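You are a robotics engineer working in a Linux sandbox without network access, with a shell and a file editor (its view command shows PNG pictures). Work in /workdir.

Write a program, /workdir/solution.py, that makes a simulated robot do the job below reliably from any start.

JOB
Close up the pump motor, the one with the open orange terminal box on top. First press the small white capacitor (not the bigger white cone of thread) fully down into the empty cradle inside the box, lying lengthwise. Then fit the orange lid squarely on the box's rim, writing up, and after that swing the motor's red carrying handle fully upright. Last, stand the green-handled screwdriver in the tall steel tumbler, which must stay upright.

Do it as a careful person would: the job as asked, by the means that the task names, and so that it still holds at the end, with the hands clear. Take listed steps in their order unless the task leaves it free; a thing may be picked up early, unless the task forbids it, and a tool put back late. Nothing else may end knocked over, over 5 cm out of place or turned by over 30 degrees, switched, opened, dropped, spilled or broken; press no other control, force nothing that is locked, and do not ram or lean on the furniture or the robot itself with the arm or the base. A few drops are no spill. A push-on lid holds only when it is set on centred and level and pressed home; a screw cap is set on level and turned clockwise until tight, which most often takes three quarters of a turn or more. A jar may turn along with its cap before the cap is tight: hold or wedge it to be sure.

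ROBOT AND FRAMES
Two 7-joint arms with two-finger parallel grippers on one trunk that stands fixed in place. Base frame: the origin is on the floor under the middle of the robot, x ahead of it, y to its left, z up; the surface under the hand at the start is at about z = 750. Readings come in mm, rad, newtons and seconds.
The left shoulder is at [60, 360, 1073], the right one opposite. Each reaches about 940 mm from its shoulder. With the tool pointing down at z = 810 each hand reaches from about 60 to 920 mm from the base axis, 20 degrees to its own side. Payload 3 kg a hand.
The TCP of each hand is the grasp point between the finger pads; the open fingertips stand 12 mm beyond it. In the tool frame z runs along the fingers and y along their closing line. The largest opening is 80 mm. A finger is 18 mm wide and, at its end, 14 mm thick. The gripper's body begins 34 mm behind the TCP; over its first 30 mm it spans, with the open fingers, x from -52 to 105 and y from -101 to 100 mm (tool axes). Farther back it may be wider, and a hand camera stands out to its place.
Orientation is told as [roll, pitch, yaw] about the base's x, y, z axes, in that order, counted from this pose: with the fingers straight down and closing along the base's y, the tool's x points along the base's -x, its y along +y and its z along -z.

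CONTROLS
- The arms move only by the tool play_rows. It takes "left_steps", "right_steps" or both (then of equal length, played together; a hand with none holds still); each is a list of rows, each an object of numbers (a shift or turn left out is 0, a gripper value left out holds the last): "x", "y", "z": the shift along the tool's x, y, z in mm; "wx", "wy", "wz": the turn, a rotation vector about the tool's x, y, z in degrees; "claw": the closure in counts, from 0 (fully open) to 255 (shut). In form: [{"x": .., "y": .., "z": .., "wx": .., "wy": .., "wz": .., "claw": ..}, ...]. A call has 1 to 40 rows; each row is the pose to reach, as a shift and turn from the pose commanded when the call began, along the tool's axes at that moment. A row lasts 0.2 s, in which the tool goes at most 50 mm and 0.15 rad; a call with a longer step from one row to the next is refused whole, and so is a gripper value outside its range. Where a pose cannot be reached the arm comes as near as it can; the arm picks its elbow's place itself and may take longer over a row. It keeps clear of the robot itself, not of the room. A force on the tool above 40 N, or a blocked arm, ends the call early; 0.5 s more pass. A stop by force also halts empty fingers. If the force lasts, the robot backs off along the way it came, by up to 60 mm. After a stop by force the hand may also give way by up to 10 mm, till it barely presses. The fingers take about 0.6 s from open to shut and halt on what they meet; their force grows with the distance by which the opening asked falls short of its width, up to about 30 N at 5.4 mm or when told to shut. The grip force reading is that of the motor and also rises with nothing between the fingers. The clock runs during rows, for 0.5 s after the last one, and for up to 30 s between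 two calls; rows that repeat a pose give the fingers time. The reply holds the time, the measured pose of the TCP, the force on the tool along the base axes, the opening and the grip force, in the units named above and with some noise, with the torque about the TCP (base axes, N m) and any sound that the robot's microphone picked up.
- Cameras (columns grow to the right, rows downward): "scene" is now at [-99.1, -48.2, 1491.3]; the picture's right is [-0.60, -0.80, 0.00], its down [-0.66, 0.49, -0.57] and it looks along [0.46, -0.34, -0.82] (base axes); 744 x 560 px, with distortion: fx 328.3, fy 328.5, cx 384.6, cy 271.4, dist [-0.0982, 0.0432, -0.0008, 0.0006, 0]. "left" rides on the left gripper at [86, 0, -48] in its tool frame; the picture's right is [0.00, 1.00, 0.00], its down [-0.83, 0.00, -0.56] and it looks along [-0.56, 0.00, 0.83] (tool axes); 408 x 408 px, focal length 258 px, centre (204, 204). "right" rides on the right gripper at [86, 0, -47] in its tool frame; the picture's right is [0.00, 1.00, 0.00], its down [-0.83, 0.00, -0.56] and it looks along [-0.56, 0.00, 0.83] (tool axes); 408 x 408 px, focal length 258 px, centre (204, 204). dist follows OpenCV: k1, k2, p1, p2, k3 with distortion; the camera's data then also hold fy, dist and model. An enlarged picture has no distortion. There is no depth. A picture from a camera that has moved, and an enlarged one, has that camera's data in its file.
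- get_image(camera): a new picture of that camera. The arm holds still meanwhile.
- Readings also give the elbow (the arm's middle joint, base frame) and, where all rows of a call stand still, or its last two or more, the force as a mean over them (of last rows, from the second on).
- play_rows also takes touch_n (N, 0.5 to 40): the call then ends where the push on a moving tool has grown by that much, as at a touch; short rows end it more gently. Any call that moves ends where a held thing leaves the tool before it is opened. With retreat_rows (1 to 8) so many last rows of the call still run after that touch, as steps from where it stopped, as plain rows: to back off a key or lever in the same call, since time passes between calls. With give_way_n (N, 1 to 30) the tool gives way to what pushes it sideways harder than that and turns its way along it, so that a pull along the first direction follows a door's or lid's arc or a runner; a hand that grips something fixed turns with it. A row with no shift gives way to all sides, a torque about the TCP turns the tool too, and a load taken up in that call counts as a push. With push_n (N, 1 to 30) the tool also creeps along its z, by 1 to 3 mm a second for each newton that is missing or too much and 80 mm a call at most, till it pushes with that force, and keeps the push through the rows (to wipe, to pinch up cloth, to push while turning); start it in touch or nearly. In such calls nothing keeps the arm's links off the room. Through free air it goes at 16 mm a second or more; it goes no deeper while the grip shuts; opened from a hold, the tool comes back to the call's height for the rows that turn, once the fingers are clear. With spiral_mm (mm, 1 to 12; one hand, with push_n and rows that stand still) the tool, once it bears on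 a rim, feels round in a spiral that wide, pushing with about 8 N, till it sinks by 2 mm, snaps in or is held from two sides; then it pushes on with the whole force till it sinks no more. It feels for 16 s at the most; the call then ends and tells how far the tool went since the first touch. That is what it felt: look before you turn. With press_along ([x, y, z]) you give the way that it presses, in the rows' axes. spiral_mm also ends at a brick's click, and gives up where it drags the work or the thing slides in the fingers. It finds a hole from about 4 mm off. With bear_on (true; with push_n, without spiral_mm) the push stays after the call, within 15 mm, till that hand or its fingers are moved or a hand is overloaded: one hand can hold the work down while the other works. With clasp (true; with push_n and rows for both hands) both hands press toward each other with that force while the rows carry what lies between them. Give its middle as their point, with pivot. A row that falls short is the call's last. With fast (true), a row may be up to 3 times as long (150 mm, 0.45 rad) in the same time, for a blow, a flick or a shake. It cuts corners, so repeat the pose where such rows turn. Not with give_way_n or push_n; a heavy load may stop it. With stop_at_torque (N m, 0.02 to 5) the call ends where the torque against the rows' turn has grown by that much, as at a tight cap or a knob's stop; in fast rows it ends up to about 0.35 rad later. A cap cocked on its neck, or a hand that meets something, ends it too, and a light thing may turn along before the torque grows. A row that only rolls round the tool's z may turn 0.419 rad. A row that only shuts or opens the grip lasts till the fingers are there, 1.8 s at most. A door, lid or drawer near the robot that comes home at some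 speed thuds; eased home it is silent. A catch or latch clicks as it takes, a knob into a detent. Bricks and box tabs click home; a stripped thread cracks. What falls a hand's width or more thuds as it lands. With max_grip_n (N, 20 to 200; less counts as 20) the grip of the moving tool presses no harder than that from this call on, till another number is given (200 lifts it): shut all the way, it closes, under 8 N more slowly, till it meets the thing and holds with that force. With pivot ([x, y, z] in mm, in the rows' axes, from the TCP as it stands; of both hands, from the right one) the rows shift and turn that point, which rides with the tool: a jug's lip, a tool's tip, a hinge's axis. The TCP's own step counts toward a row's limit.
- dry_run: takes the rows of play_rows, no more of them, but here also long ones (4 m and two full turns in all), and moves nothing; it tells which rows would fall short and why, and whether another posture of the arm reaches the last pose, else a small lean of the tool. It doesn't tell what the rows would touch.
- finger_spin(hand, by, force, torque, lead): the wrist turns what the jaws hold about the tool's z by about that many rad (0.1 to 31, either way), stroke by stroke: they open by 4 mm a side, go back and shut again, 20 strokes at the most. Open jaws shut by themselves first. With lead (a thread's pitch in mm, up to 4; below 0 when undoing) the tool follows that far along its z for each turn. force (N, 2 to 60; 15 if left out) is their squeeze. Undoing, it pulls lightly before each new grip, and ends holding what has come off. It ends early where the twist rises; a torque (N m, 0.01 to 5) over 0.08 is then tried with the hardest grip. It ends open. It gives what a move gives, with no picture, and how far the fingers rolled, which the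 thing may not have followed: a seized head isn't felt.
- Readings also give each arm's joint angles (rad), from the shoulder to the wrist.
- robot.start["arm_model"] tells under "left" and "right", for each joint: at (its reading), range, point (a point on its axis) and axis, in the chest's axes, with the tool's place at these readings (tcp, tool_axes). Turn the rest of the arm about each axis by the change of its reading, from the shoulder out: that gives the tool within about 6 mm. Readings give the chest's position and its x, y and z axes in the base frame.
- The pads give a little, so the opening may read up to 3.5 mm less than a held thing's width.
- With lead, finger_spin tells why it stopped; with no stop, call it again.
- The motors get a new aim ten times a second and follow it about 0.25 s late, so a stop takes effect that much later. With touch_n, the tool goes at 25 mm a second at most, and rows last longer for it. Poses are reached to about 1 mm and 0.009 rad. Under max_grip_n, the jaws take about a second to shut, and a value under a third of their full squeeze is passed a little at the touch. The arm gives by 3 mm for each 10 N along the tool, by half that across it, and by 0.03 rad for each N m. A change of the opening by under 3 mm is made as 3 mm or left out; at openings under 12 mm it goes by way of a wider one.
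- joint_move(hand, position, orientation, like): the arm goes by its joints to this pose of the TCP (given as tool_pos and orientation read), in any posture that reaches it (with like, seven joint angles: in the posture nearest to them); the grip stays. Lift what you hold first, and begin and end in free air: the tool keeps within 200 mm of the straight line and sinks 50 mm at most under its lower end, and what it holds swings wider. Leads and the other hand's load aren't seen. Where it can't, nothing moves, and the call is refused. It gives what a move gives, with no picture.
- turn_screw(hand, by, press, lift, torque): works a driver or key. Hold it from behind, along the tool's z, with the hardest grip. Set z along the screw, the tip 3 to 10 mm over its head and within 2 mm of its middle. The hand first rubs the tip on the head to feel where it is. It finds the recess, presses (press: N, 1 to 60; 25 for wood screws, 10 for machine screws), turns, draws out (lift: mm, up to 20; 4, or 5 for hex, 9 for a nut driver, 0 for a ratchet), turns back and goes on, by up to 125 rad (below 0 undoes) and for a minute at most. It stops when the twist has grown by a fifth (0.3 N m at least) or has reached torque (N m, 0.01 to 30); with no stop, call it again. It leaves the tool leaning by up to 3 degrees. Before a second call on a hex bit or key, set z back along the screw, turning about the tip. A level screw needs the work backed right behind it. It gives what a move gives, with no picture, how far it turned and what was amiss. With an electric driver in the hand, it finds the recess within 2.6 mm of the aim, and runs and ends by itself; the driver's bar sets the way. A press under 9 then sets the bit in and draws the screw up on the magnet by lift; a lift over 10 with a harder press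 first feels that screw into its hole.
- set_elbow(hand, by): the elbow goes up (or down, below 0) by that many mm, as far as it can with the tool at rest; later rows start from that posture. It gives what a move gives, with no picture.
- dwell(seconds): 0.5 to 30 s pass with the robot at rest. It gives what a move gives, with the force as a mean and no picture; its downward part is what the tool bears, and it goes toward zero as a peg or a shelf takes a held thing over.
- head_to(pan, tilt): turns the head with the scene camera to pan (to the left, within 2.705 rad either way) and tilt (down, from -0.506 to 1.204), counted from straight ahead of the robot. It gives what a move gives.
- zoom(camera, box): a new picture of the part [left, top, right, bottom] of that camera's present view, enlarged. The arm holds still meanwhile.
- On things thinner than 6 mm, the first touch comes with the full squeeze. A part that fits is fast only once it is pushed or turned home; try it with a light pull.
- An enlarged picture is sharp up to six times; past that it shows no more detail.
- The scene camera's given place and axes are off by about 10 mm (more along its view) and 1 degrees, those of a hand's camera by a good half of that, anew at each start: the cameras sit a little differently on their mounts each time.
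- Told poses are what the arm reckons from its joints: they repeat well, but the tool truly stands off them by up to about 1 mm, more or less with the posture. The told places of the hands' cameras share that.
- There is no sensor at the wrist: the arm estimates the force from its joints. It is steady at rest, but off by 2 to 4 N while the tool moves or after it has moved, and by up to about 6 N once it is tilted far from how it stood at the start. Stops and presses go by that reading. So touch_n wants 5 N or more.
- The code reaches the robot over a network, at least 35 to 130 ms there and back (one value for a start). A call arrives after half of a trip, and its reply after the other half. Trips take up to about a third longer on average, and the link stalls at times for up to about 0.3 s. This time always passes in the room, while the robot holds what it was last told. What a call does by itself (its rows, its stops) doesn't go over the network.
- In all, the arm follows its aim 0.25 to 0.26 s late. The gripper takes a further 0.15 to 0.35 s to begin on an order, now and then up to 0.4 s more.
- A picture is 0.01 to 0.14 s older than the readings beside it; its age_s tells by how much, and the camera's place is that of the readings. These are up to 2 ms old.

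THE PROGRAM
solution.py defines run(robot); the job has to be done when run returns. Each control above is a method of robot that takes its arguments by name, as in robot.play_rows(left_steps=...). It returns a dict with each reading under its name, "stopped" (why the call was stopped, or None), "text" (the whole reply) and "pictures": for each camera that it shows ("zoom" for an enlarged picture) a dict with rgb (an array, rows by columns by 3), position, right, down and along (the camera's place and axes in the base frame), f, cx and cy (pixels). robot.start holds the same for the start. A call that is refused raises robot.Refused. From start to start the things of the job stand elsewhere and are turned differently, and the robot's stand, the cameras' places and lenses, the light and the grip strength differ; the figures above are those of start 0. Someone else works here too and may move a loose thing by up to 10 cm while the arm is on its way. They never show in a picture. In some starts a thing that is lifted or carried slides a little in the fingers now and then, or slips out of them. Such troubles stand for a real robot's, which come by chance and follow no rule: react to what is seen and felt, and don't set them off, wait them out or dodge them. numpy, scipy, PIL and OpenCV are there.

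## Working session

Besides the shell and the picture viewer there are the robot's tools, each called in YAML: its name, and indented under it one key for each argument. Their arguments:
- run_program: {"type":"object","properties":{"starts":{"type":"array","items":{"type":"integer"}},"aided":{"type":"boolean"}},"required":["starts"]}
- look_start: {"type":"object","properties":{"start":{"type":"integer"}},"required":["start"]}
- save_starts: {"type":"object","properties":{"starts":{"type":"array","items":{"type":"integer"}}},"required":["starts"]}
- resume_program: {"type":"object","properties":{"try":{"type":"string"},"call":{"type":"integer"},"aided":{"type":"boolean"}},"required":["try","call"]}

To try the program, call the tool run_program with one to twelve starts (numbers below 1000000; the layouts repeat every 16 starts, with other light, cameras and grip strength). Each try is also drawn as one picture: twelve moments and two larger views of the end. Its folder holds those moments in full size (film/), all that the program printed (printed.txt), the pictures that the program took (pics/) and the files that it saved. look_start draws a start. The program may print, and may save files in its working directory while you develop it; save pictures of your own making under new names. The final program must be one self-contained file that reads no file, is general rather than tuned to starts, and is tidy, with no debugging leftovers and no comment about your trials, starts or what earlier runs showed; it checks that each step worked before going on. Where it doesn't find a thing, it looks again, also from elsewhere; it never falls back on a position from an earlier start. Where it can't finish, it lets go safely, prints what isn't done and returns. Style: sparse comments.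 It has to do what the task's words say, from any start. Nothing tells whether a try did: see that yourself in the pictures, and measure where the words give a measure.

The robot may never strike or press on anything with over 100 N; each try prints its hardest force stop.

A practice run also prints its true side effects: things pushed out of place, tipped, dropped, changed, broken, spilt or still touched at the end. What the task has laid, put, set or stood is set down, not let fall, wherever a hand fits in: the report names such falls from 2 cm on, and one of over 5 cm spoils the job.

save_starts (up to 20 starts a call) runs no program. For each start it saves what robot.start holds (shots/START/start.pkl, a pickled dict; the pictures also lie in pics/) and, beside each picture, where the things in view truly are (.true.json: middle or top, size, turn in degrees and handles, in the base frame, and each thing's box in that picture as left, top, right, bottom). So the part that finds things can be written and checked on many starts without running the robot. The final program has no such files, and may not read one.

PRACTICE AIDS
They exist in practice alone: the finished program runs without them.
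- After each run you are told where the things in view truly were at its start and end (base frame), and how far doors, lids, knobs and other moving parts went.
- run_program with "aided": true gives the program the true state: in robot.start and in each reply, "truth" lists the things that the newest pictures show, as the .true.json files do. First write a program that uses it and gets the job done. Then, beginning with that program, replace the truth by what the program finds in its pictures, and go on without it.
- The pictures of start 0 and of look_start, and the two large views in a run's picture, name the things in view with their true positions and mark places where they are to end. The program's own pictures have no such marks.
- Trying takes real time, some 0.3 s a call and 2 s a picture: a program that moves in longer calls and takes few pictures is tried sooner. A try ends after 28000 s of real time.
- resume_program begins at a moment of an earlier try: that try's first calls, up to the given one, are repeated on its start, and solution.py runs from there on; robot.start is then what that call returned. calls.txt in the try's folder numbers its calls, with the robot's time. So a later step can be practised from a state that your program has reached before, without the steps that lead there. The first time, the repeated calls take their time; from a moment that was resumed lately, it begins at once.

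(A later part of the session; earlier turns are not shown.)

```bash
cd /workdir; cat src/p8_job.py
```

```text
# ---------------------------------------------------------------- the job

CRADLE_V, CAPACITOR_SEATED = -14.3, -16.0
RETRY_COST = 60


class Job(Station):
    def __init__(self, robot):
        super().__init__(robot)
        self.last_seen, self.blocked, self.doubted = {}, [], []
        self.overhead, self.driver_hold = None, None

    def locate(self, kind):
        thing, clutter, self.overhead = self.find(kind, self.last_seen.get(kind.name))
        self.last_seen[kind.name] = thing.centre
        return thing, np.vstack([clutter, self.motor.cloud()])

    def choose(self, options, cloud, least=3):
        """Poses where the hand has met something unseen come last."""
        def retried(option):
            p, R = option['legs'][0][1]
            return any(norm(p - q) < 7 and norm(np.cross(R[:, 1], Q[:, 1])) < 0.3 for q, Q in self.blocked)

        options = [dict(option, cost=option['cost'] + RETRY_COST * retried(option)) for option in options]
        return choose(options, cloud, least)

    def approach(self, option):
        arm = self.use(option['arm'])
        arm.travel(*option['legs'][0][0], width=option['width'])
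        return arm

    def recheck(self, arm, kind, thing):
        """The small correction from a last look; none where two searches in a row agree against that look."""
        picture = self.snap(arm)
        seen, share = fit_lying(picture, kind.paint(picture.rgb), kind.body, thing)
        print(f'recheck {share:.2f} {(seen.centre - thing.centre).round(1)} {seen.yaw - thing.yaw:.1f}')  # dbg
        if share >= kind.share and norm(seen.centre - thing.centre) < 6 and abs(seen.yaw - thing.yaw) < 5:
            return seen.centre - thing.centre
        if any(norm(thing.centre - centre) < 3 for centre in self.doubted):
            return np.zeros(3)
        self.doubted.append(thing.centre)
        raise Failed(f'the {kind.name} is not where it was seen')

    def descend(self, arm, p, short=1.5):
        """True if the hand has touched something, at most that much short of p."""
        touched = arm.feel(p, step=5)
        if touched and norm(arm.pose[0] - p) > short:
            self.blocked.append((p, arm.aim[1]))
            raise Failed('something is in the way of the hand')
        return touched

    def grip(self, arm, low, high, carried=None):
        arm.set_width(0)
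        if not low < arm.opening < high:
            raise Failed(f'the grip closed to {arm.opening:.0f} mm')
        arm.load = arm.opening
        if carried is not None:
            arm.carried, arm.taken_at = carried, arm.aim

    def touch(self, arm, p):
        """Set the fingertips lightly on a top that they should meet with the TCP at p; gives how much higher it is."""
        arm.move(p + 24 * UP, step=15)
        if not arm.feel(p - 5 * UP):
            raise Failed('the fingers met nothing')
        self.press(arm, 8, 3)
        return arm.pose[0][2] - p[2]

    def press(self, arm, force, rows=7):
        arm.play([arm.aim] * rows, push_n=force)

    def capacitor_slide(self, arm, origin, axes):
        """How far it has slid between the pads, in the base frame."""
        picture, (p, R) = self.snap(arm), arm.pose

        def place(by):
            return p + R @ slid(origin, by), R @ turn(EY, by[2]) @ axes

        by, share = fit_outline(picture, paleness(picture.rgb), CAPACITOR_BODY, place, np.zeros(3),
                                (10, 6, 3.5, 2), (0.1, 10, 0.1, 1))
        print(f'in hand {by.round(1)} share {share:.2f}')  # dbg
        return R @ (slid(origin, by) - origin) * (share > 0.3)

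    def drag(self, arm, by, degrees=0.0, force=8):
        p, R = arm.aim
        arm.play([(p, R), (p + by, turn(UP, degrees) @ R)], step=2, angle=0.05, push_n=force)

    def attempt(self, step, tries):
        troubles = Failed, self.robot.Refused, ValueError, cv2.error
        for _ in range(tries):
            try:
                step()
                return True
            except troubles as trouble:
                print(f'{step.__name__}: {trouble}')
            try:
                self.withdraw()
            except troubles as trouble:
                print(f'withdrawing: {trouble}')
        return False

    def withdraw(self):
        """Put back what the hand holds, let go and get clear."""
        arm = self.active
        if arm is None:
            return
        if arm.taken_at:
            p, R = arm.taken_at
            with contextlib.suppress(Dropped):
                arm.travel(p + 110 * UP + 20 * heading(bearing(arm.shoulder - p)), R)
                if not arm.feel(p + 50 * UP, touch=10, step=5):
                    arm.feel(p - 2 * UP, touch=10, step=5)
        if arm.opening < 74:
            arm.set_width(arm.opening + (10 if arm.opening < 60 else 5))
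        p, R = arm.aim
        if p[2] < CRUISE - 20:
            arm.feel(p - 45 * R[:, 2], touch=15, step=5)
        if not arm.plan([[arm.aim]]):
            self.park(arm)

    def finish(self):
        for arm in self.arms:
            if arm.load:
                self.use(arm)
                self.withdraw()
        self.use(None)

    # ------------------------------------------------------------ capacitor

    def fit_capacitor(self):
        arm = self.active
        capacitor = self.capacitor_in_box(arm) if CAPACITOR.name in self.last_seen else None
        if capacitor is None:
            arm, side, pitch = self.take_capacitor()
            self.lay_capacitor(arm, side, pitch)
        self.seat_capacitor(arm)

    def capacitor_in_box(self, arm):
        centre = self.motor.at(0, CRADLE_V, CAPACITOR_SEATED)
        arm = self.go_over(centre, 215, arm)
        return see_capacitor(self.snap(arm, centre, 80), centre, 45, centre[2])

    def take_capacitor(self):
        thing, cloud = self.locate(CAPACITOR)
        middle = thing.centre + CAPACITOR_BLADES / 2 * heading(thing.yaw)
        option = self.choose(capacitor_grips(self.arms, self.motor, middle, thing.yaw), cloud)
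        if option is None:
            raise Failed('no room to grip the capacitor')
        arm = self.approach(option)
        p, R = option['legs'][0][1]
        p = p + self.recheck(arm, CAPACITOR, thing)
        arm.move(p + 35 * UP)
        self.descend(arm, p)
        self.grip(arm, 56, 68, lattice([-16, 16], [0], [21]))
        arm.shift(40 * UP, step=8)
        return arm, option['side'], option['pitch']

    def lay_capacitor(self, arm, side, pitch):
        motor = self.motor
        arm.travel(motor.at(0, 0, CRUISE - RIM + 40), tool(motor.yaw + side, pitch))
        self.sight_box(arm)
        R, p = tool(motor.yaw + side, pitch), motor.at(-0.5, CRADLE_V, 0.5)
        arm.travel(p + 40 * UP, R)
        off = self.capacitor_slide(arm, R.T @ (-5 * UP - CAPACITOR_BLADES / 2 * motor.u), R.T @ motor.axes) @ motor.v
        if abs(off) > 4:
            p = p - np.clip(off, -8, 2.5) * motor.v
        arm.move(p + 22 * UP)
        self.descend(arm, p, short=3)
        arm.set_width(arm.opening + 4)
        arm.feel(p + 30 * UP, touch=12, step=5)

    def seat_capacitor(self, arm):
        motor = self.motor
        cradle, wall = motor.at(0, CRADLE_V, CAPACITOR_SEATED), motor.at(0, -42, 12)
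        crosswise, level, pressed = [motor.yaw + 90, motor.yaw - 90], None, False
        for n in range(5):
            thing = self.capacitor_in_box(arm)
            if thing is None:
                raise Failed('the capacitor is not in the box')
            u, v, _ = (thing.centre - cradle) @ motor.axes
            askew = wrap(thing.yaw - motor.yaw, 180)
            print(f'capacitor u {u:.1f} v {v:.1f} askew {askew:.1f}')  # dbg
            if pressed and abs(v) < 3 and abs(askew) < 6:
                return
            if level is None:
                self.level_hand(arm, wall, crosswise, 22)
                level = self.touch(arm, wall)
                print(f'height wall {level:.1f}')  # dbg
                arm.shift(35 * UP, step=15)
            top = thing.centre + (CAPACITOR_RADIUS + 12 + level) * UP
            self.level_hand(arm, top, crosswise, 22)
            if self.touch(arm, top) > 1.2 or abs(v) > 3 or abs(askew) > 3:
                # Blades that lie on the contacts come free when it is eased away from them.
                self.drag(arm, -(u + 4.5 + 1.3 * n) * motor.u - v * motor.v, -askew)
            self.press(arm, 28)
            print(f'height {arm.pose[0][2] - top[2]:.1f}')  # dbg
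            pressed = arm.pose[0][2] - top[2] < 1.2
            arm.shift(45 * UP, step=15)
        raise Failed('the capacitor is not down in its cradle')

    def level_hand(self, arm, p, yaws, width):
        """Bring the hand over p with its fingers straight down."""
        for yaw in sorted(yaws, key=lambda yaw: abs(wrap(yaw - arm.yaw))):
            if arm.plan([[(p + 50 * UP, tool(yaw)), (p, tool(yaw))]]):
                arm.travel(p + 50 * UP, tool(yaw), width=width)
                return
        raise Failed('out of reach')

    # ------------------------------------------------------------ lid

    def fit_lid(self):
        if LID.name in self.last_seen:
            self.motor.lid_on = self.capacitor_in_box(self.active) is None
        if not self.motor.lid_on:
            self.lay_lid(*self.take_lid())
        self.seat_lid(self.active)

    def take_lid(self):
        """Gives the arm and the tool axes for laying it on."""
        for _ in range(4):
            thing, cloud = self.locate(LID)
            if thing.centre[2] > TABLE:
                return self.turn_lid_over(thing, cloud)
            option = self.choose(lid_grips(self.arms, self.motor, *thing), cloud, 8)
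            if option:
                arm = self.approach(option)
                p = option['legs'][0][1][0] + self.recheck(arm, LID, thing)
                self.grip_tab(arm, p)
                arm.shift(40 * UP, step=5)
                return arm, option['legs'][1][1][1]
            self.twist_lid(thing, cloud)
        raise Failed('no room to grip the lid')

    def grip_tab(self, arm, p):
        outward, down = arm.aim[1][:, 0], arm.aim[1][:, 2]
        arm.move(p + 3 * outward - 30 * down)
        if self.descend(arm, p + 3 * outward, short=12):
            p = p + down * ((arm.pose[0] - p) @ down - 2)
        arm.move(p, step=3)
        self.grip(arm, 50, 59, lattice([-104, 8], [-43, 43], [21]))

    def turn_lid_over(self, thing, cloud):
        option = self.choose(lid_pinches(self.arms, self.motor, *thing), cloud)
        if option is None:
            raise Failed('no room to turn the lid over')
        giver = self.approach(option)
        (_, (p, _)), (shown, back) = option['legs']
        giver.move(p + 45 * UP)
        if self.descend(giver, p, short=18):
            giver.shift(2 * UP)
        self.grip(giver, 2, 13, lattice([-60, 60], [-85, 85], [22]))
        giver.shift(40 * UP, step=8)
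        giver.travel(*shown)
        taker, (p, R) = self.other(giver), option['meeting']
        taker.travel(p - 70 * R[:, 2], R, width=70)
        try:
            self.grip_tab(taker, p)
        except Failed:
            taker.set_width(72)
            taker.move(p - 70 * R[:, 2])
            self.use(giver)
            raise
        giver.set_width(28)
        giver.move(*back, step=10)
        way = self.motor.yaw + 180 * (abs(wrap(self.motor.yaw - bearing(self.motor.centre - taker.shoulder))) > 90)
        taker.taken_at = self.motor.at(0, 0, 20.5 - LID_LIP) - 51 * heading(way), tool(way)
        return self.use(taker), tool(way)

    def twist_lid(self, thing, cloud):
        option = choose(lid_twists(self.arms, self.motor, *thing, cloud), cloud)
        if option is None:
            raise Failed('no room to grip the lid')
        arm = self.approach(option)
        _, (p, R), *rest = option['legs'][0]
        self.recheck(arm, LID, thing)
        arm.move(p + 15 * UP)
        if not arm.feel(p - 4 * UP) or arm.pose[0][2] > p[2] + 5:
            raise Failed('the fingers missed the lid')
        sink = (arm.aim[0][2] - p[2]) * UP
        arm.play([arm.aim] * 2 + [(q + sink, Q) for q, Q in rest], step=3, angle=0.07, push_n=10)
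        arm.shift(40 * UP, step=15)

    def lay_lid(self, arm, R):
        motor = self.motor
        arm.travel(motor.at(0, 0, CRUISE - RIM + 40), R)
        self.sight_box(arm)
        R = turn(UP, wrap(motor.yaw - swing_twist(R)[1], 180)) @ R
        p = motor.at(0, 0, 20.5 - LID_LIP) - 51 * heading(swing_twist(R)[1])
        arm.travel(p + 45 * UP, R)
        arm.feel(p - 1.5 * UP, step=5)
        arm.set_width(66)
        motor.lid_on = True
        arm.move(arm.aim[0] + 40 * UP - 4 * heading(swing_twist(R)[1]), step=10)

    def seat_lid(self, arm):
        motor = self.motor
        foot, pressed = motor.at(0, 0, -LID_LIP), False
        for n in range(6):
            lid = self.sight_holes(arm, foot[2] + LID_FLANGE)
            if lid is None:
                raise Failed('the lid is not to be seen on the box')
            off, askew = (lid.centre - foot) * [1, 1, 0], wrap(lid.yaw - motor.yaw, 180)
            print(f'lid off {(off @ motor.axes).round(1)} askew {askew:.1f}')  # dbg
            if pressed and np.abs(off @ motor.axes).max() < 2 + n / 4 and abs(askew) < 2:
                return
            top = foot + off + (LID_TOP + 12) * UP
            self.level_hand(arm, top, motor.yaw + np.array([90, -90, 0, 180]), 40)
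            self.touch(arm, top)
            # Rubbed to and fro, it drops in. A last pull leaves it off centre if its lip has not caught,
            # but may also take the motor along, so later rounds go without.
            p, R = arm.aim
            rubs = [(0, 0, 0), (3.5, 0, 2), (-3.5, 0, -2), (0, 0, 0), (0, 3.5, 0), (0, -3.5, 0), (0, 0, 0)]
            arm.play([(p - off + u * motor.u + v * motor.v, turn(UP, twist - askew) @ R)
                      for u, v, twist in rubs + [(5, 0, 0)] * (n < 2)], step=2, angle=0.03, push_n=8)
            pressed = arm.pose[0][2] - top[2] < 1.5 + n / 4
            print(f'lid height {arm.pose[0][2] - top[2]:.1f}')  # dbg
            if pressed:
                arm.shift(2 * UP)
                self.press(arm, 22)
            arm.shift(40 * UP, step=15)
        raise Failed('the lid does not sit squarely')

    # ------------------------------------------------------------ handle

    def sight_handle(self):
        motor, arm = self.motor, self.free_arm()
        for distance, slant in ((270, 12), (300, 30)):
            pictures = []
            for v in (120, -30):
                along_bar = motor.yaw + (0 if abs(wrap(arm.yaw - motor.yaw)) < 90 else 180)
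                self.go_over(motor.at(0, v), distance, arm, along_bar, slant)
                pictures.append(self.snap(arm, motor.at(0, 25), 120))
            angle = handle_angle(pictures, motor)
            print('handle angle', angle)  # dbg
            if angle is not None:
                motor.handle = max(angle, 0) if angle < HANDLE_FOLDED - 11 else HANDLE_FOLDED
                return
        raise Failed('the handle is not to be seen')

    def raise_handle(self):
        for _ in range(3):
            self.sight_handle()
            if self.motor.handle < 3.5:
                return
            self.swing_handle()
        raise Failed('the handle does not stay upright')

    def handle_grip(self, arms, motor):
        return self.choose(handle_grips(arms, motor), motor.cloud(handle=False), 6)

    def swing_handle(self, goal=0):
        motor = self.motor
        option = self.handle_grip([arm for arm in self.arms if not arm.load], motor)
        if option is None:
            raise Failed('no room to grip the handle')
        arm = self.approach(dict(option, width=min(27 + (HANDLE_FOLDED - motor.handle) / 4, 40)))
        p, R = handle_pose(motor, motor.handle, option)
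        arm.move(p - 22 * R[:, 2])
        self.descend(arm, p, short=4)
        self.grip(arm, 9, 24)
        sweep = np.linspace(motor.handle, max(goal - 2, 7), 2 + int((motor.handle - goal) / 4.4))
        ease = np.arange(min(motor.handle, 7), -4, -1)
        if not arm.play([handle_pose(motor, a, option) for a in sweep], step=6, touch_n=18) and goal == 0:
            arm.play([handle_pose(motor, a, option) for a in ease], touch_n=9)
        arm.set_width(30)
        motor.handle = goal
        arm.shift(-50 * arm.aim[1][:, 2], step=12)

    # ------------------------------------------------------------ screwdriver

    def locate_driver(self):
        thing, cloud = self.locate(DRIVER)
        return thing, cloud, list(driver_grips(self.arms, *thing, wires_by(self.overhead, thing)))

    def choose_driver_grip(self, grips, cloud):
        """None where raking it nearer promises more."""
        option = self.choose(grips, cloud)
        return None if option and option['cost'] > RETRY_COST and best_slack(grips) < 20 else option

    def ready_driver(self):
        """Where the upright handle would bar the long reach to it, one hand takes it and the other does the handle."""
        motor = self.motor
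        for _ in range(5):
            thing, cloud, grips = self.locate_driver()
            if self.choose_driver_grip(grips, np.vstack([cloud, motor.with_handle(0).cloud()])):
                return
            option = self.choose_driver_grip(grips, cloud)
            if option is None:
                self.rake_driver(thing, cloud, grips)
            elif self.handle_grip([self.other(option['arm'])], motor):
                self.take_driver(thing, option)
                return
            elif motor.handle > HANDLE_AJAR:
                self.swing_handle(HANDLE_AJAR)
            else:
                return

    def driver_grip(self):
        for _ in range(4):
            thing, cloud, grips = self.locate_driver()
            option = self.choose_driver_grip(grips, cloud)
            if option:
                return thing, option
            self.rake_driver(thing, cloud, grips)
        raise Failed('the screwdriver is out of reach')

    def rake_driver(self, thing, cloud, grips):
        slack = best_slack(grips)
        if slack > 20:
            raise Failed('no room to grip the screwdriver')
        option = self.choose(driver_rakes(self.arms, *thing, np.clip(18 - slack, 12, 32)), cloud, 0)
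        if option is None:
            raise Failed('the screwdriver is out of reach')
        arm = self.approach(option)
        p = option['legs'][0][1][0] + self.recheck(arm, DRIVER, thing)
        arm.move(p + 18 * UP)
        self.descend(arm, p - 4 * option['on_top'] * UP, short=9 if option['on_top'] else 5)
        print('rake', slack, p, arm.pose[0], option['on_top'])  # dbg
        if option['on_top']:
            self.press(arm, 6, 3)
        p = arm.aim[0]
        for part in np.arange(1, 7) / 6:
            arm.move(p + part * option['pull'], step=3, width=option['width'] - part * option['closing'])
        arm.set_width(arm.opening + 6)
        arm.shift(30 * UP, step=5)

    def take_driver(self, thing, option):
        arm = self.approach(option)
        shift = self.recheck(arm, DRIVER, thing)
        _, (p, R), *away = option['legs'][0]
        arm.move(p + shift + 30 * UP)
        self.descend(arm, p + shift, short=3)
        origin, axes = R.T @ (thing.centre + shift - arm.aim[0]) * [1, 0, 1], R.T @ turn(UP, thing.yaw)
        self.driver_hold = origin, axes
        self.grip(arm, 16, 27, np.array([origin + DRIVER_TIP * axes[:, 0]]))
        if arm.play([(q + shift, Q) for q, Q in away], step=5, touch_n=12):
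            raise Failed('the screwdriver is caught')
        arm.taken_at = p + shift + away[1][0] - away[0][0], R
        return arm

    def stand_driver(self):
        arm = next((arm for arm in self.arms if arm.load), None)
        if arm is None and self.driver_stands():
            return
        tumbler, cloud = self.locate(TUMBLER)
        arm = arm or self.take_driver(*self.driver_grip())
        for n in range(4):
            before, tumbler = tumbler, self.sight_tumbler(arm, tumbler)
            # A tip that sinks deep may be on the bench beside the tumbler; not so if a second look finds it in place.
            depth = 12 if n and norm(tumbler.centre - before.centre) < 8 else 5
            if self.lower_driver(arm, tumbler, np.vstack([cloud, tumbler_cloud(tumbler.centre)]), depth):
                break
        else:
            raise Failed("the tip does not meet the tumbler's floor")
        if not self.driver_stands():
            raise Failed('the screwdriver is not standing in the tumbler')

    def driver_stands(self):
        if TUMBLER.name not in self.last_seen:
            return False
        centre, arm = self.last_seen[TUMBLER.name], self.free_arm()
        pictures = [self.snap(self.go_over(centre, 280, arm, slant=slant), centre, 130) for slant in (0, 22)]
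        tumbler = see_tumbler(pictures[0], centre, 120, 0.65)
        return tumbler is not None and stands_in(pictures, tumbler)

    def sight_tumbler(self, arm, tumbler):
        """A last look, past the driver in the hand."""
        for beside in (80, -80, 0):
            self.go_over(tumbler.centre, 300, arm, beside=beside)
            seen = see_tumbler(self.snap(arm, tumbler.centre, 160), tumbler.centre, 150)
            if seen:
                self.last_seen[TUMBLER.name] = seen.centre
                return seen
        raise Failed('the tumbler is not to be seen')

    def hover_driver(self, arm, tumbler, cloud):
        """Bring the tip over the tumbler, allowing for how the driver now lies in the hand. Gives the way down."""
        watcher = self.other(arm)
        for _ in range(4):
            origin, axes = self.driver_hold
            tip = arm.carried[0]
            stand = choose(standing_poses(arm, tip, axes[:, 0], tumbler.centre, watcher.berth), cloud)
            if stand is None:
                raise Failed('no room at the tumbler')
            self.use(arm).travel(*stand['legs'][0][0])
            by = see_held_driver(self.watch(watcher, arm.pose[0] - 30 * UP, 130), arm.pose, origin, axes)
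            if by is not None:
                self.driver_hold = origin, axes = slid(origin, by), turn(EY, by[2]) @ axes
                arm.carried = np.array([origin + DRIVER_TIP * axes[:, 0]])
            if norm(arm.carried[0] - tip) < 14:
                return [(p + R @ (tip - arm.carried[0]), R) for p, R in stand['legs'][0]]
        raise Failed('the screwdriver keeps sliding in the fingers')

    def lower_driver(self, arm, tumbler, cloud, depth):
        over, entered, leaning, (floor, R), _ = self.hover_driver(arm, tumbler, cloud)
        touched = arm.play([over, entered, leaning, (floor - 12 * UP, R)], step=5, touch_n=6)
        print('stand', touched, arm.pose[0] - floor)  # dbg
        if not touched or not -depth < arm.pose[0][2] - floor[2] < 12:
            arm.play([entered] * int(arm.aim[0][2] < entered[0][2]) + [over], step=10)
            return False
        for width in (26, 34, 44, 60):
            arm.set_width(width)
        arm.shift(-55 * arm.aim[1][:, 2], step=12)
        return True


def run(robot):
    job = Job(robot)
    steps = [('finding the motor', job.survey, 2), ('the capacitor', job.fit_capacitor, 6), ('the lid', job.fit_lid, 6),
             (None, job.ready_driver, 4), ('the handle', job.raise_handle, 4), ('the screwdriver', job.stand_driver, 6)]
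    for n, (name, step, tries) in enumerate(steps):
        if not job.attempt(step, tries) and name:
            print('Not done:', ', '.join(name for name, _, _ in steps[n:] if name))
            break
    job.attempt(job.finish, 2)
```

```bash
cd /workdir; cat src/p1_core.py src/p2_motor.py
```

```text
"""Close up the pump motor: capacitor, lid, handle; then stand the screwdriver in the tumbler."""
import collections
import contextlib
import copy
import heapq
import itertools
import math

import cv2
import numpy as np
from scipy.optimize import least_squares
from scipy.spatial import cKDTree
from scipy.spatial.transform import Rotation

TABLE = 750.0
RIM = TABLE + 152
CRUISE = RIM + 105
EX, EY, UP = np.eye(3)
DOWN = np.diag([-1.0, 1.0, -1.0])
CAMERA_AT = np.array([86.0, 0.0, -48.0])
CAMERA_ALONG = np.array([-0.5623, 0.0, 0.827])
CAMERA_TILT = 34.2
CRAMPED = 450.0


class Failed(Exception):
    pass


class Dropped(Failed):
    pass


# ---------------------------------------------------------------- geometry

def norm(v):
    return float(np.linalg.norm(v))


def unit(v):
    return v / norm(v)


def cross_matrix(a):
    return np.array([[0, -a[2], a[1]], [a[2], 0, -a[0]], [-a[1], a[0], 0]])


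def from_rotvec(w):
    angle = norm(w)
    if angle < 1e-6:
        return np.eye(3) + cross_matrix(w)
    k = cross_matrix(w / angle)
    return np.eye(3) + math.sin(angle) * k + (1 - math.cos(angle)) * k @ k


def to_rotvec(R):
    v = np.array([R[2, 1] - R[1, 2], R[0, 2] - R[2, 0], R[1, 0] - R[0, 1]]) / 2
    sine, cosine = norm(v), (np.trace(R) - 1) / 2
    if sine < 1e-4:
        return v if cosine > 0 else Rotation.from_matrix(R).as_rotvec()
    return v * math.atan2(sine, cosine) / sine


def turn(axis, degrees):
    return from_rotvec(math.radians(degrees) * np.asarray(axis, float))


def heading(degrees):
    return turn(UP, degrees)[:, 0]


def bearing(v):
    return math.degrees(math.atan2(v[1], v[0]))


def wrap(degrees, period=360):
    return (degrees + period / 2) % period - period / 2


def tool(yaw, pitch=0.0, roll=0.0):
    """Tool axes. The camera sits opposite the heading; a positive pitch points the fingers toward it."""
    return turn(UP, yaw) @ turn(EX, roll) @ turn(EY, pitch) @ DOWN


def swing_twist(R):
    axis = np.cross(-UP, R[:, 2])
    swing = axis * math.atan2(norm(axis), -R[2, 2]) / max(norm(axis), 1e-9)
    return swing, bearing(-from_rotvec(-swing) @ R[:, 0])


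def densify(start, poses, step, angle=0.12):
    path = []
    for (p0, R0), (p1, R1) in zip([start] + poses, poses):
        w = to_rotvec(R0.T @ R1)
        n = max(1, math.ceil(max(norm(p1 - p0) / step, norm(w) / angle)))
        path += [(p0 + (p1 - p0) * i / n, R0 @ from_rotvec(w * i / n)) for i in range(1, n + 1)]
    return path


def lattice(xs, ys, zs):
    return np.array(list(itertools.product(xs, ys, zs)), float)


# The hand as blocks (low and high corner) in the tool frame: body, sensor block, camera, wrist.
BODY = np.array([[[-17, -92, -60], [17, 92, -36]], [[-22, -101, -112], [22, 101, -48]],
                 [[-53, -19, -82], [0, 19, -44]], [[20, -6, -100], [85, 6, -65]], [[76, -15, -80], [110, 15, -47]],
                 [[-46, -46, -240], [46, 46, -106]], [[-30, -92, -155], [30, 92, -106]]], float)
BODY_CORNERS = np.vstack([lattice(*block.T) for block in BODY])


def finger_blocks(width):
    half = width / 2
    one = np.array([[[-9, half, -3], [9, half + 14, 12]], [[-11, half + 4, -36], [11, half + 28, -14]]])
    return np.vstack([one, np.sort(one * [1, -1, 1], axis=1)])


def fingertip_depth(R, width):
    """How far the lowest corner of the fingers lies under the TCP."""
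    return -float((lattice([-9, 9], [-width / 2 - 14, width / 2 + 14], [12]) @ R[2]).min())


def clearance(p, R, width, cloud):
    """The least gap between the hand and a cloud of points or the bench. Fingers may come 8 mm closer."""
    gap = min(p[2] + (BODY_CORNERS @ R[2]).min() - TABLE - 6, 30)
    q = (cloud - p) @ R
    q = q[(np.abs(q - [28, 0, -114]) < [112, 131, 156]).all(1)]
    for blocks, grace in ((BODY, 0), (finger_blocks(width), 8)):
        for low, high in blocks:
            d = np.maximum(low - q, q - high)
            gap = (np.linalg.norm(np.maximum(d, 0), axis=1) + np.minimum(d.max(1), 0) + grace).min(initial=gap)
    return float(gap)


def block_cloud(low, high):
    counts = np.ceil((np.array(high) - low) / 7).astype(int) + 1
    points = lattice(*[np.linspace(a, b, n) for a, b, n in zip(low, high, counts)])
    return points[((points == low) | (points == high)).any(1)]


def drum_cloud(radius, start, end):
    """Surface points of a cylinder round the x axis."""
    def ring(x, r):
        angles = np.linspace(0, 2 * math.pi, int(r) + 4, endpoint=False)
        return np.c_[np.full(len(angles), x), r * np.cos(angles), r * np.sin(angles)]

    return np.vstack([ring(x, radius) for x in np.arange(start, end, 8)]
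                     + [ring(x, r) for x in (start, end) for r in np.arange(radius, 0, -9)])


# ---------------------------------------------------------------- arms

class Chain:
    """Kinematics of one arm."""

    def __init__(self, start, side):
        model, chest = start['arm_model'][side], np.array(start['chest position'])
        self.zero = np.array(model['at'])
        self.low, self.high = np.array(model['range']).T + [[0.1], [-0.1]]
        self.low[3], self.low[5] = 0.56, -0.3
        self.points = np.array(model['point']) + chest
        self.axes = np.array([unit(np.array(a)) for a in model['axis']])
        self.tcp = np.array(model['tcp']) + chest
        self.R = Rotation.from_matrix(np.array(model['tool_axes']).T).as_matrix()

    def forward(self, q):
        R, t = np.eye(3), np.zeros(3)
        points, axes = np.empty((7, 3)), np.empty((7, 3))
        for i in range(7):
            points[i], axes[i] = R @ self.points[i] + t, R @ self.axes[i]
            R = R @ from_rotvec(self.axes[i] * (q[i] - self.zero[i]))
            t = points[i] - R @ self.points[i]
        return R @ self.tcp + t, R @ self.R, points, axes

    def inverse(self, p, R, q, rounds=25):
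        for _ in range(rounds):
            x, Q, points, axes = self.forward(q)
            error = np.r_[(p - x) / 300, to_rotvec(R @ Q.T)]
            size = norm(error)
            if size < 2e-3:
                return q
            error *= min(1, 0.4 / size)
            J = np.vstack([np.cross(axes, x - points).T / 300, axes.T])
            for _ in range(2):
                step = J.T @ np.linalg.solve(J @ J.T + (2e-4 + 0.02 * min(size, 0.4)) * np.eye(6), error)
                out = (q + step < self.low) | (q + step > self.high)
                if not out.any():
                    break
                part = np.where(out, np.clip(q + step, self.low, self.high) - q, 0)
                error, q = error - J @ part, q + part
                J[:, out] = 0
            q = np.clip(q + step, self.low, self.high)
        return None

    def follow(self, q, start, poses):
        """The joint angles along a path, or None where the arm can't follow it."""
        postures = []
        for p, R in densify(start, poses, 70, 0.3):
            last, q = q, self.inverse(p, R, q)
            if q is None or np.abs(q - last).max() > 0.9:
                return None
            postures.append(q)
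        return postures

    def links(self, q):
        """Centres and radii of balls that cover forearm and wrist."""
        p, R, points, axes = self.forward(q)
        forearm = np.linspace(points[4], points[3], 7)
        plates = [forearm[:3] + side * axes[5] for side in (70, -70)]
        return np.vstack([forearm, p - 207 * R[:, 2]] + plates), np.r_[[58] * 8, [42] * 6]


class Arm:
    def __init__(self, robot, side, state):
        self.robot, self.side, self.state = robot, side, state
        self.chain = Chain(robot.start, side)
        self.shoulder = self.chain.points[0]
        self.aim = self.pose
        self.doubt = np.diag([0.3] * 3 + [1e-5] * 3)
        self.berth = np.array([330, math.copysign(640, self.shoulder[1]), CRUISE + 130])
        self.mount = None
        self.drop_load()

    def drop_load(self):
        """A load is known by the opening, its outermost points in the tool frame and the pose it was taken at."""
        self.load, self.carried, self.taken_at = None, np.zeros((1, 3)), None

    def reading(self, name):
        return np.array(self.state[f'{self.side}_{name}'], float)

    @property
    def pose(self):
        return self.reading('tool_pos'), Rotation.from_euler('xyz', self.reading('orientation')).as_matrix() @ DOWN

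    @property
    def yaw(self):
        return swing_twist(self.aim[1])[1]

    @property
    def joints(self):
        return self.reading('joint angles')

    @property
    def opening(self):
        return float(self.reading('opening'))

    @property
    def twisted(self):
        return not self.load and abs(self.joints[2]) > 0.8

    def rows(self, path):
        p0, R0 = self.aim
        return [dict(zip(('x', 'y', 'z', 'wx', 'wy', 'wz'),
                         map(float, np.r_[R0.T @ (p - p0), np.degrees(to_rotvec(R0.T @ R))]))) for p, R in path]

    def track(self, path, stopped, yielding):
        """Rows count from the commanded pose, which is not reported: filter it from the readings."""
        p, R = self.pose
        start, self.aim = self.aim, path[-1]
        noise = np.diag([0.4] * 3 + [2e-5] * 3)
        if stopped:
            self.aim = min(densify(start, path, 0.3, 0.002),
                           key=lambda a: norm(a[0] - p) + 60 * norm(to_rotvec(a[1].T @ R)))
        F = np.eye(6)
        F[:3, 3:] = -cross_matrix(self.aim[0] - start[0])
        self.doubt = F @ self.doubt @ F.T + noise * (1.0 if stopped or yielding else 0.02)
        miss = np.r_[p - self.aim[0], to_rotvec(R @ self.aim[1].T)]
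        if yielding or norm(miss[:3]) > 5 or norm(miss[3:]) > 0.04:
            self.aim, self.doubt = (p, R), noise * 4
        elif norm(self.reading('force')) < 7:
            gain = self.doubt @ np.linalg.inv(self.doubt + noise)
            change = gain @ miss
            self.aim = self.aim[0] + change[:3], from_rotvec(change[3:]) @ self.aim[1]
            self.doubt = self.doubt - gain @ self.doubt

    def play(self, poses, step=35, angle=0.12, width=None, **options):
        """Go through the poses on straight lines. True if a touch or a force ended the move."""
        path = densify(self.aim, poses, step, angle)
        while path:
            count = min(len(path), 40)
            while norm(to_rotvec(self.aim[1].T @ path[count - 1][1])) > 2.6:
                count -= 1
            part, path = path[:count], path[count:]
            rows = self.rows(part)
            if width is not None:
                rows = [dict(row, claw=int(np.clip(round(255 * (1 - width / 80)), 0, 255))) for row in rows]
            reply = self.robot.play_rows(**{f'{self.side}_steps': rows}, **options)
            self.state.update(reply)
            self.track(part, reply['stopped'], 'push_n' in options)
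            if self.load and self.opening < self.load - 6:
                self.drop_load()
                raise Dropped('it slipped out of the fingers')
            if reply['stopped']:
                return True
        return False

    def move(self, p, R=None, **options):
        return self.play([(np.array(p, float), self.aim[1] if R is None else R)], **options)

    def shift(self, by, **options):
        return self.move(self.aim[0] + by, **options)

    def feel(self, p, R=None, touch=6, step=3):
        return self.move(p, R, step=step, touch_n=touch)

    def set_width(self, width):
        self.drop_load()
        self.move(self.aim[0], width=width)

    def slack(self, p, R):
        """How much farther the arm could stretch at this pose."""
        q = (self.shoulder - p) @ R
        return 716 - math.hypot(math.hypot(q[0], q[1]) - 88, q[2] + 207)

    def routes(self, start, goal):
        """Ways from pose to pose above everything on the bench, with the wrist turning either way."""
        def raised(p, R):
            lowest = p[2] + min((np.vstack([BODY_CORNERS, self.carried]) @ R[2]).min(), -15)
            p = p + UP * max(0, CRUISE - 15 - lowest)
            slack = self.slack(p, R)
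            return p + heading(bearing(self.shoulder - p)) * (np.clip(slack, 4, CRAMPED) - slack), R

        (p0, R0), (p1, R1) = raised(*start), raised(*goal)
        (s0, yaw0), (s1, yaw1) = swing_twist(R0), swing_twist(R1)
        short = wrap(yaw1 - yaw0)
        for twist in (short, short - math.copysign(360, short)):
            n = 1 + int(max(abs(twist) / 35, norm(s1 - s0) / 0.4))
            middle = [raised(p0 + (p1 - p0) * t, from_rotvec(s0 + (s1 - s0) * t) @ tool(yaw0 + twist * t))
                      for t in np.arange(1, n) / n]
            yield [(p0, R0)] + middle + [(p1, R1), goal]

    def plan(self, legs, ways=2):
        """The route to the first leg and the joint angles all along the way, or None if out of reach."""
        if min(self.slack(*pose) for leg in legs for pose in leg) < 0:
            return None
        q, here, first, postures = self.joints, self.aim, None, []
        for leg in legs:
            for route in itertools.islice(self.routes(here, leg[0]), ways):
                found = self.chain.follow(q, here, route + leg[1:])
                if found:
                    break
            else:
                return None
            q, here, first = found[-1], leg[-1], first or route
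            postures += found
        return first, postures

    def travel(self, p, R, step=35, width=None):
        plan = self.plan([[(p, R)]])
        if plan is None:
            raise Failed(f'the {self.side} arm finds no way')
        route = plan[0]
        if norm((p - self.aim[0])[:2]) < 5 and norm(to_rotvec(self.aim[1].T @ R)) < 0.05:
            route = []
        if self.play(route + [(p, R)], step=step, width=width):
            raise Failed(f'the {self.side} arm was stopped on its way')
        if norm(self.pose[0] - p) > 2.5:
            self.move(p, R, step=10)
        if norm(self.pose[0] - p) > 4 or norm(to_rotvec(self.pose[1].T @ R)) > 0.04:
            raise Failed(f'the {self.side} arm falls short')

    def park(self, p):
        if norm(self.aim[0] - p) > 10:
            if self.plan([[(p, tool(0))]]):
                self.travel(p, tool(0), step=35 if self.load else 45)
            else:
                self.feel([*self.aim[0][:2], p[2]], touch=20, step=5)
        if norm(self.aim[0] - p) > 10 or self.twisted:
            swing = -abs(math.radians(bearing(p - self.shoulder)))
            self.state.update(self.robot.joint_move(hand=self.side, position=p.tolist(), orientation=[0, 0, 0],
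                                                    like=[swing, -0.5, 0, 2.4, 0, 1.2, swing]))
            self.aim = self.pose


# ---------------------------------------------------------------- the motor

HANDLE_PIVOT, HANDLE_RADIUS, HANDLE_FOLDED, HANDLE_AJAR = 19.0, 80.0, 110.0, 84.0


class Motor:
    """Frame at the middle of the box's rim: u toward the pump, v toward the terminal block and the handle."""

    def __init__(self, centre, yaw):
        self.place(centre, yaw)
        self.lid_on = False
        self.handle = HANDLE_FOLDED

    def with_handle(self, angle):
        other = copy.copy(self)
        other.handle = angle
        return other

    def place(self, centre, yaw):
        self.centre, self.yaw = np.array(centre, float), yaw
        self.axes = turn(UP, yaw)
        self.u, self.v = self.axes[:, 0], self.axes[:, 1]

    def at(self, u, v, z=0.0):
        return self.centre + self.axes @ np.array([u, v, z], float)

    def bar(self, angle, u=0.0):
        a = math.radians(angle)
        return self.at(u, HANDLE_RADIUS * math.sin(a), HANDLE_RADIUS * math.cos(a) - HANDLE_PIVOT)

    def covers(self, points, margin=16):
        return (np.abs((points - self.centre) @ self.axes)[:, :2] - margin < [55, 43]).all(1)

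    def cloud(self, handle=True):
        drums = np.vstack([drum_cloud(68, -68, 68), drum_cloud(57, -90, -68), drum_cloud(46, 68, 120)]) - 90 * UP
        parts = [drums[drums[:, 2] > -130], block_cloud([-55, -43, -40], [55, 43, 3 * self.lid_on]),
                 block_cloud([-36, 42, -30], [12, 60, -5])]
        if self.lid_on:
            parts += [block_cloud([-39, -41, 3], [39, 41, 24]), block_cloud([-53, -27, 3], [53, 27, 24])]
        if handle:
            upright = block_cloud([-66, -7, 0], [66, 7, HANDLE_RADIUS + 5])
            parts.append(upright @ turn(EX, self.handle) - HANDLE_PIVOT * UP)
        return self.centre + np.vstack(parts) @ self.axes.T
```

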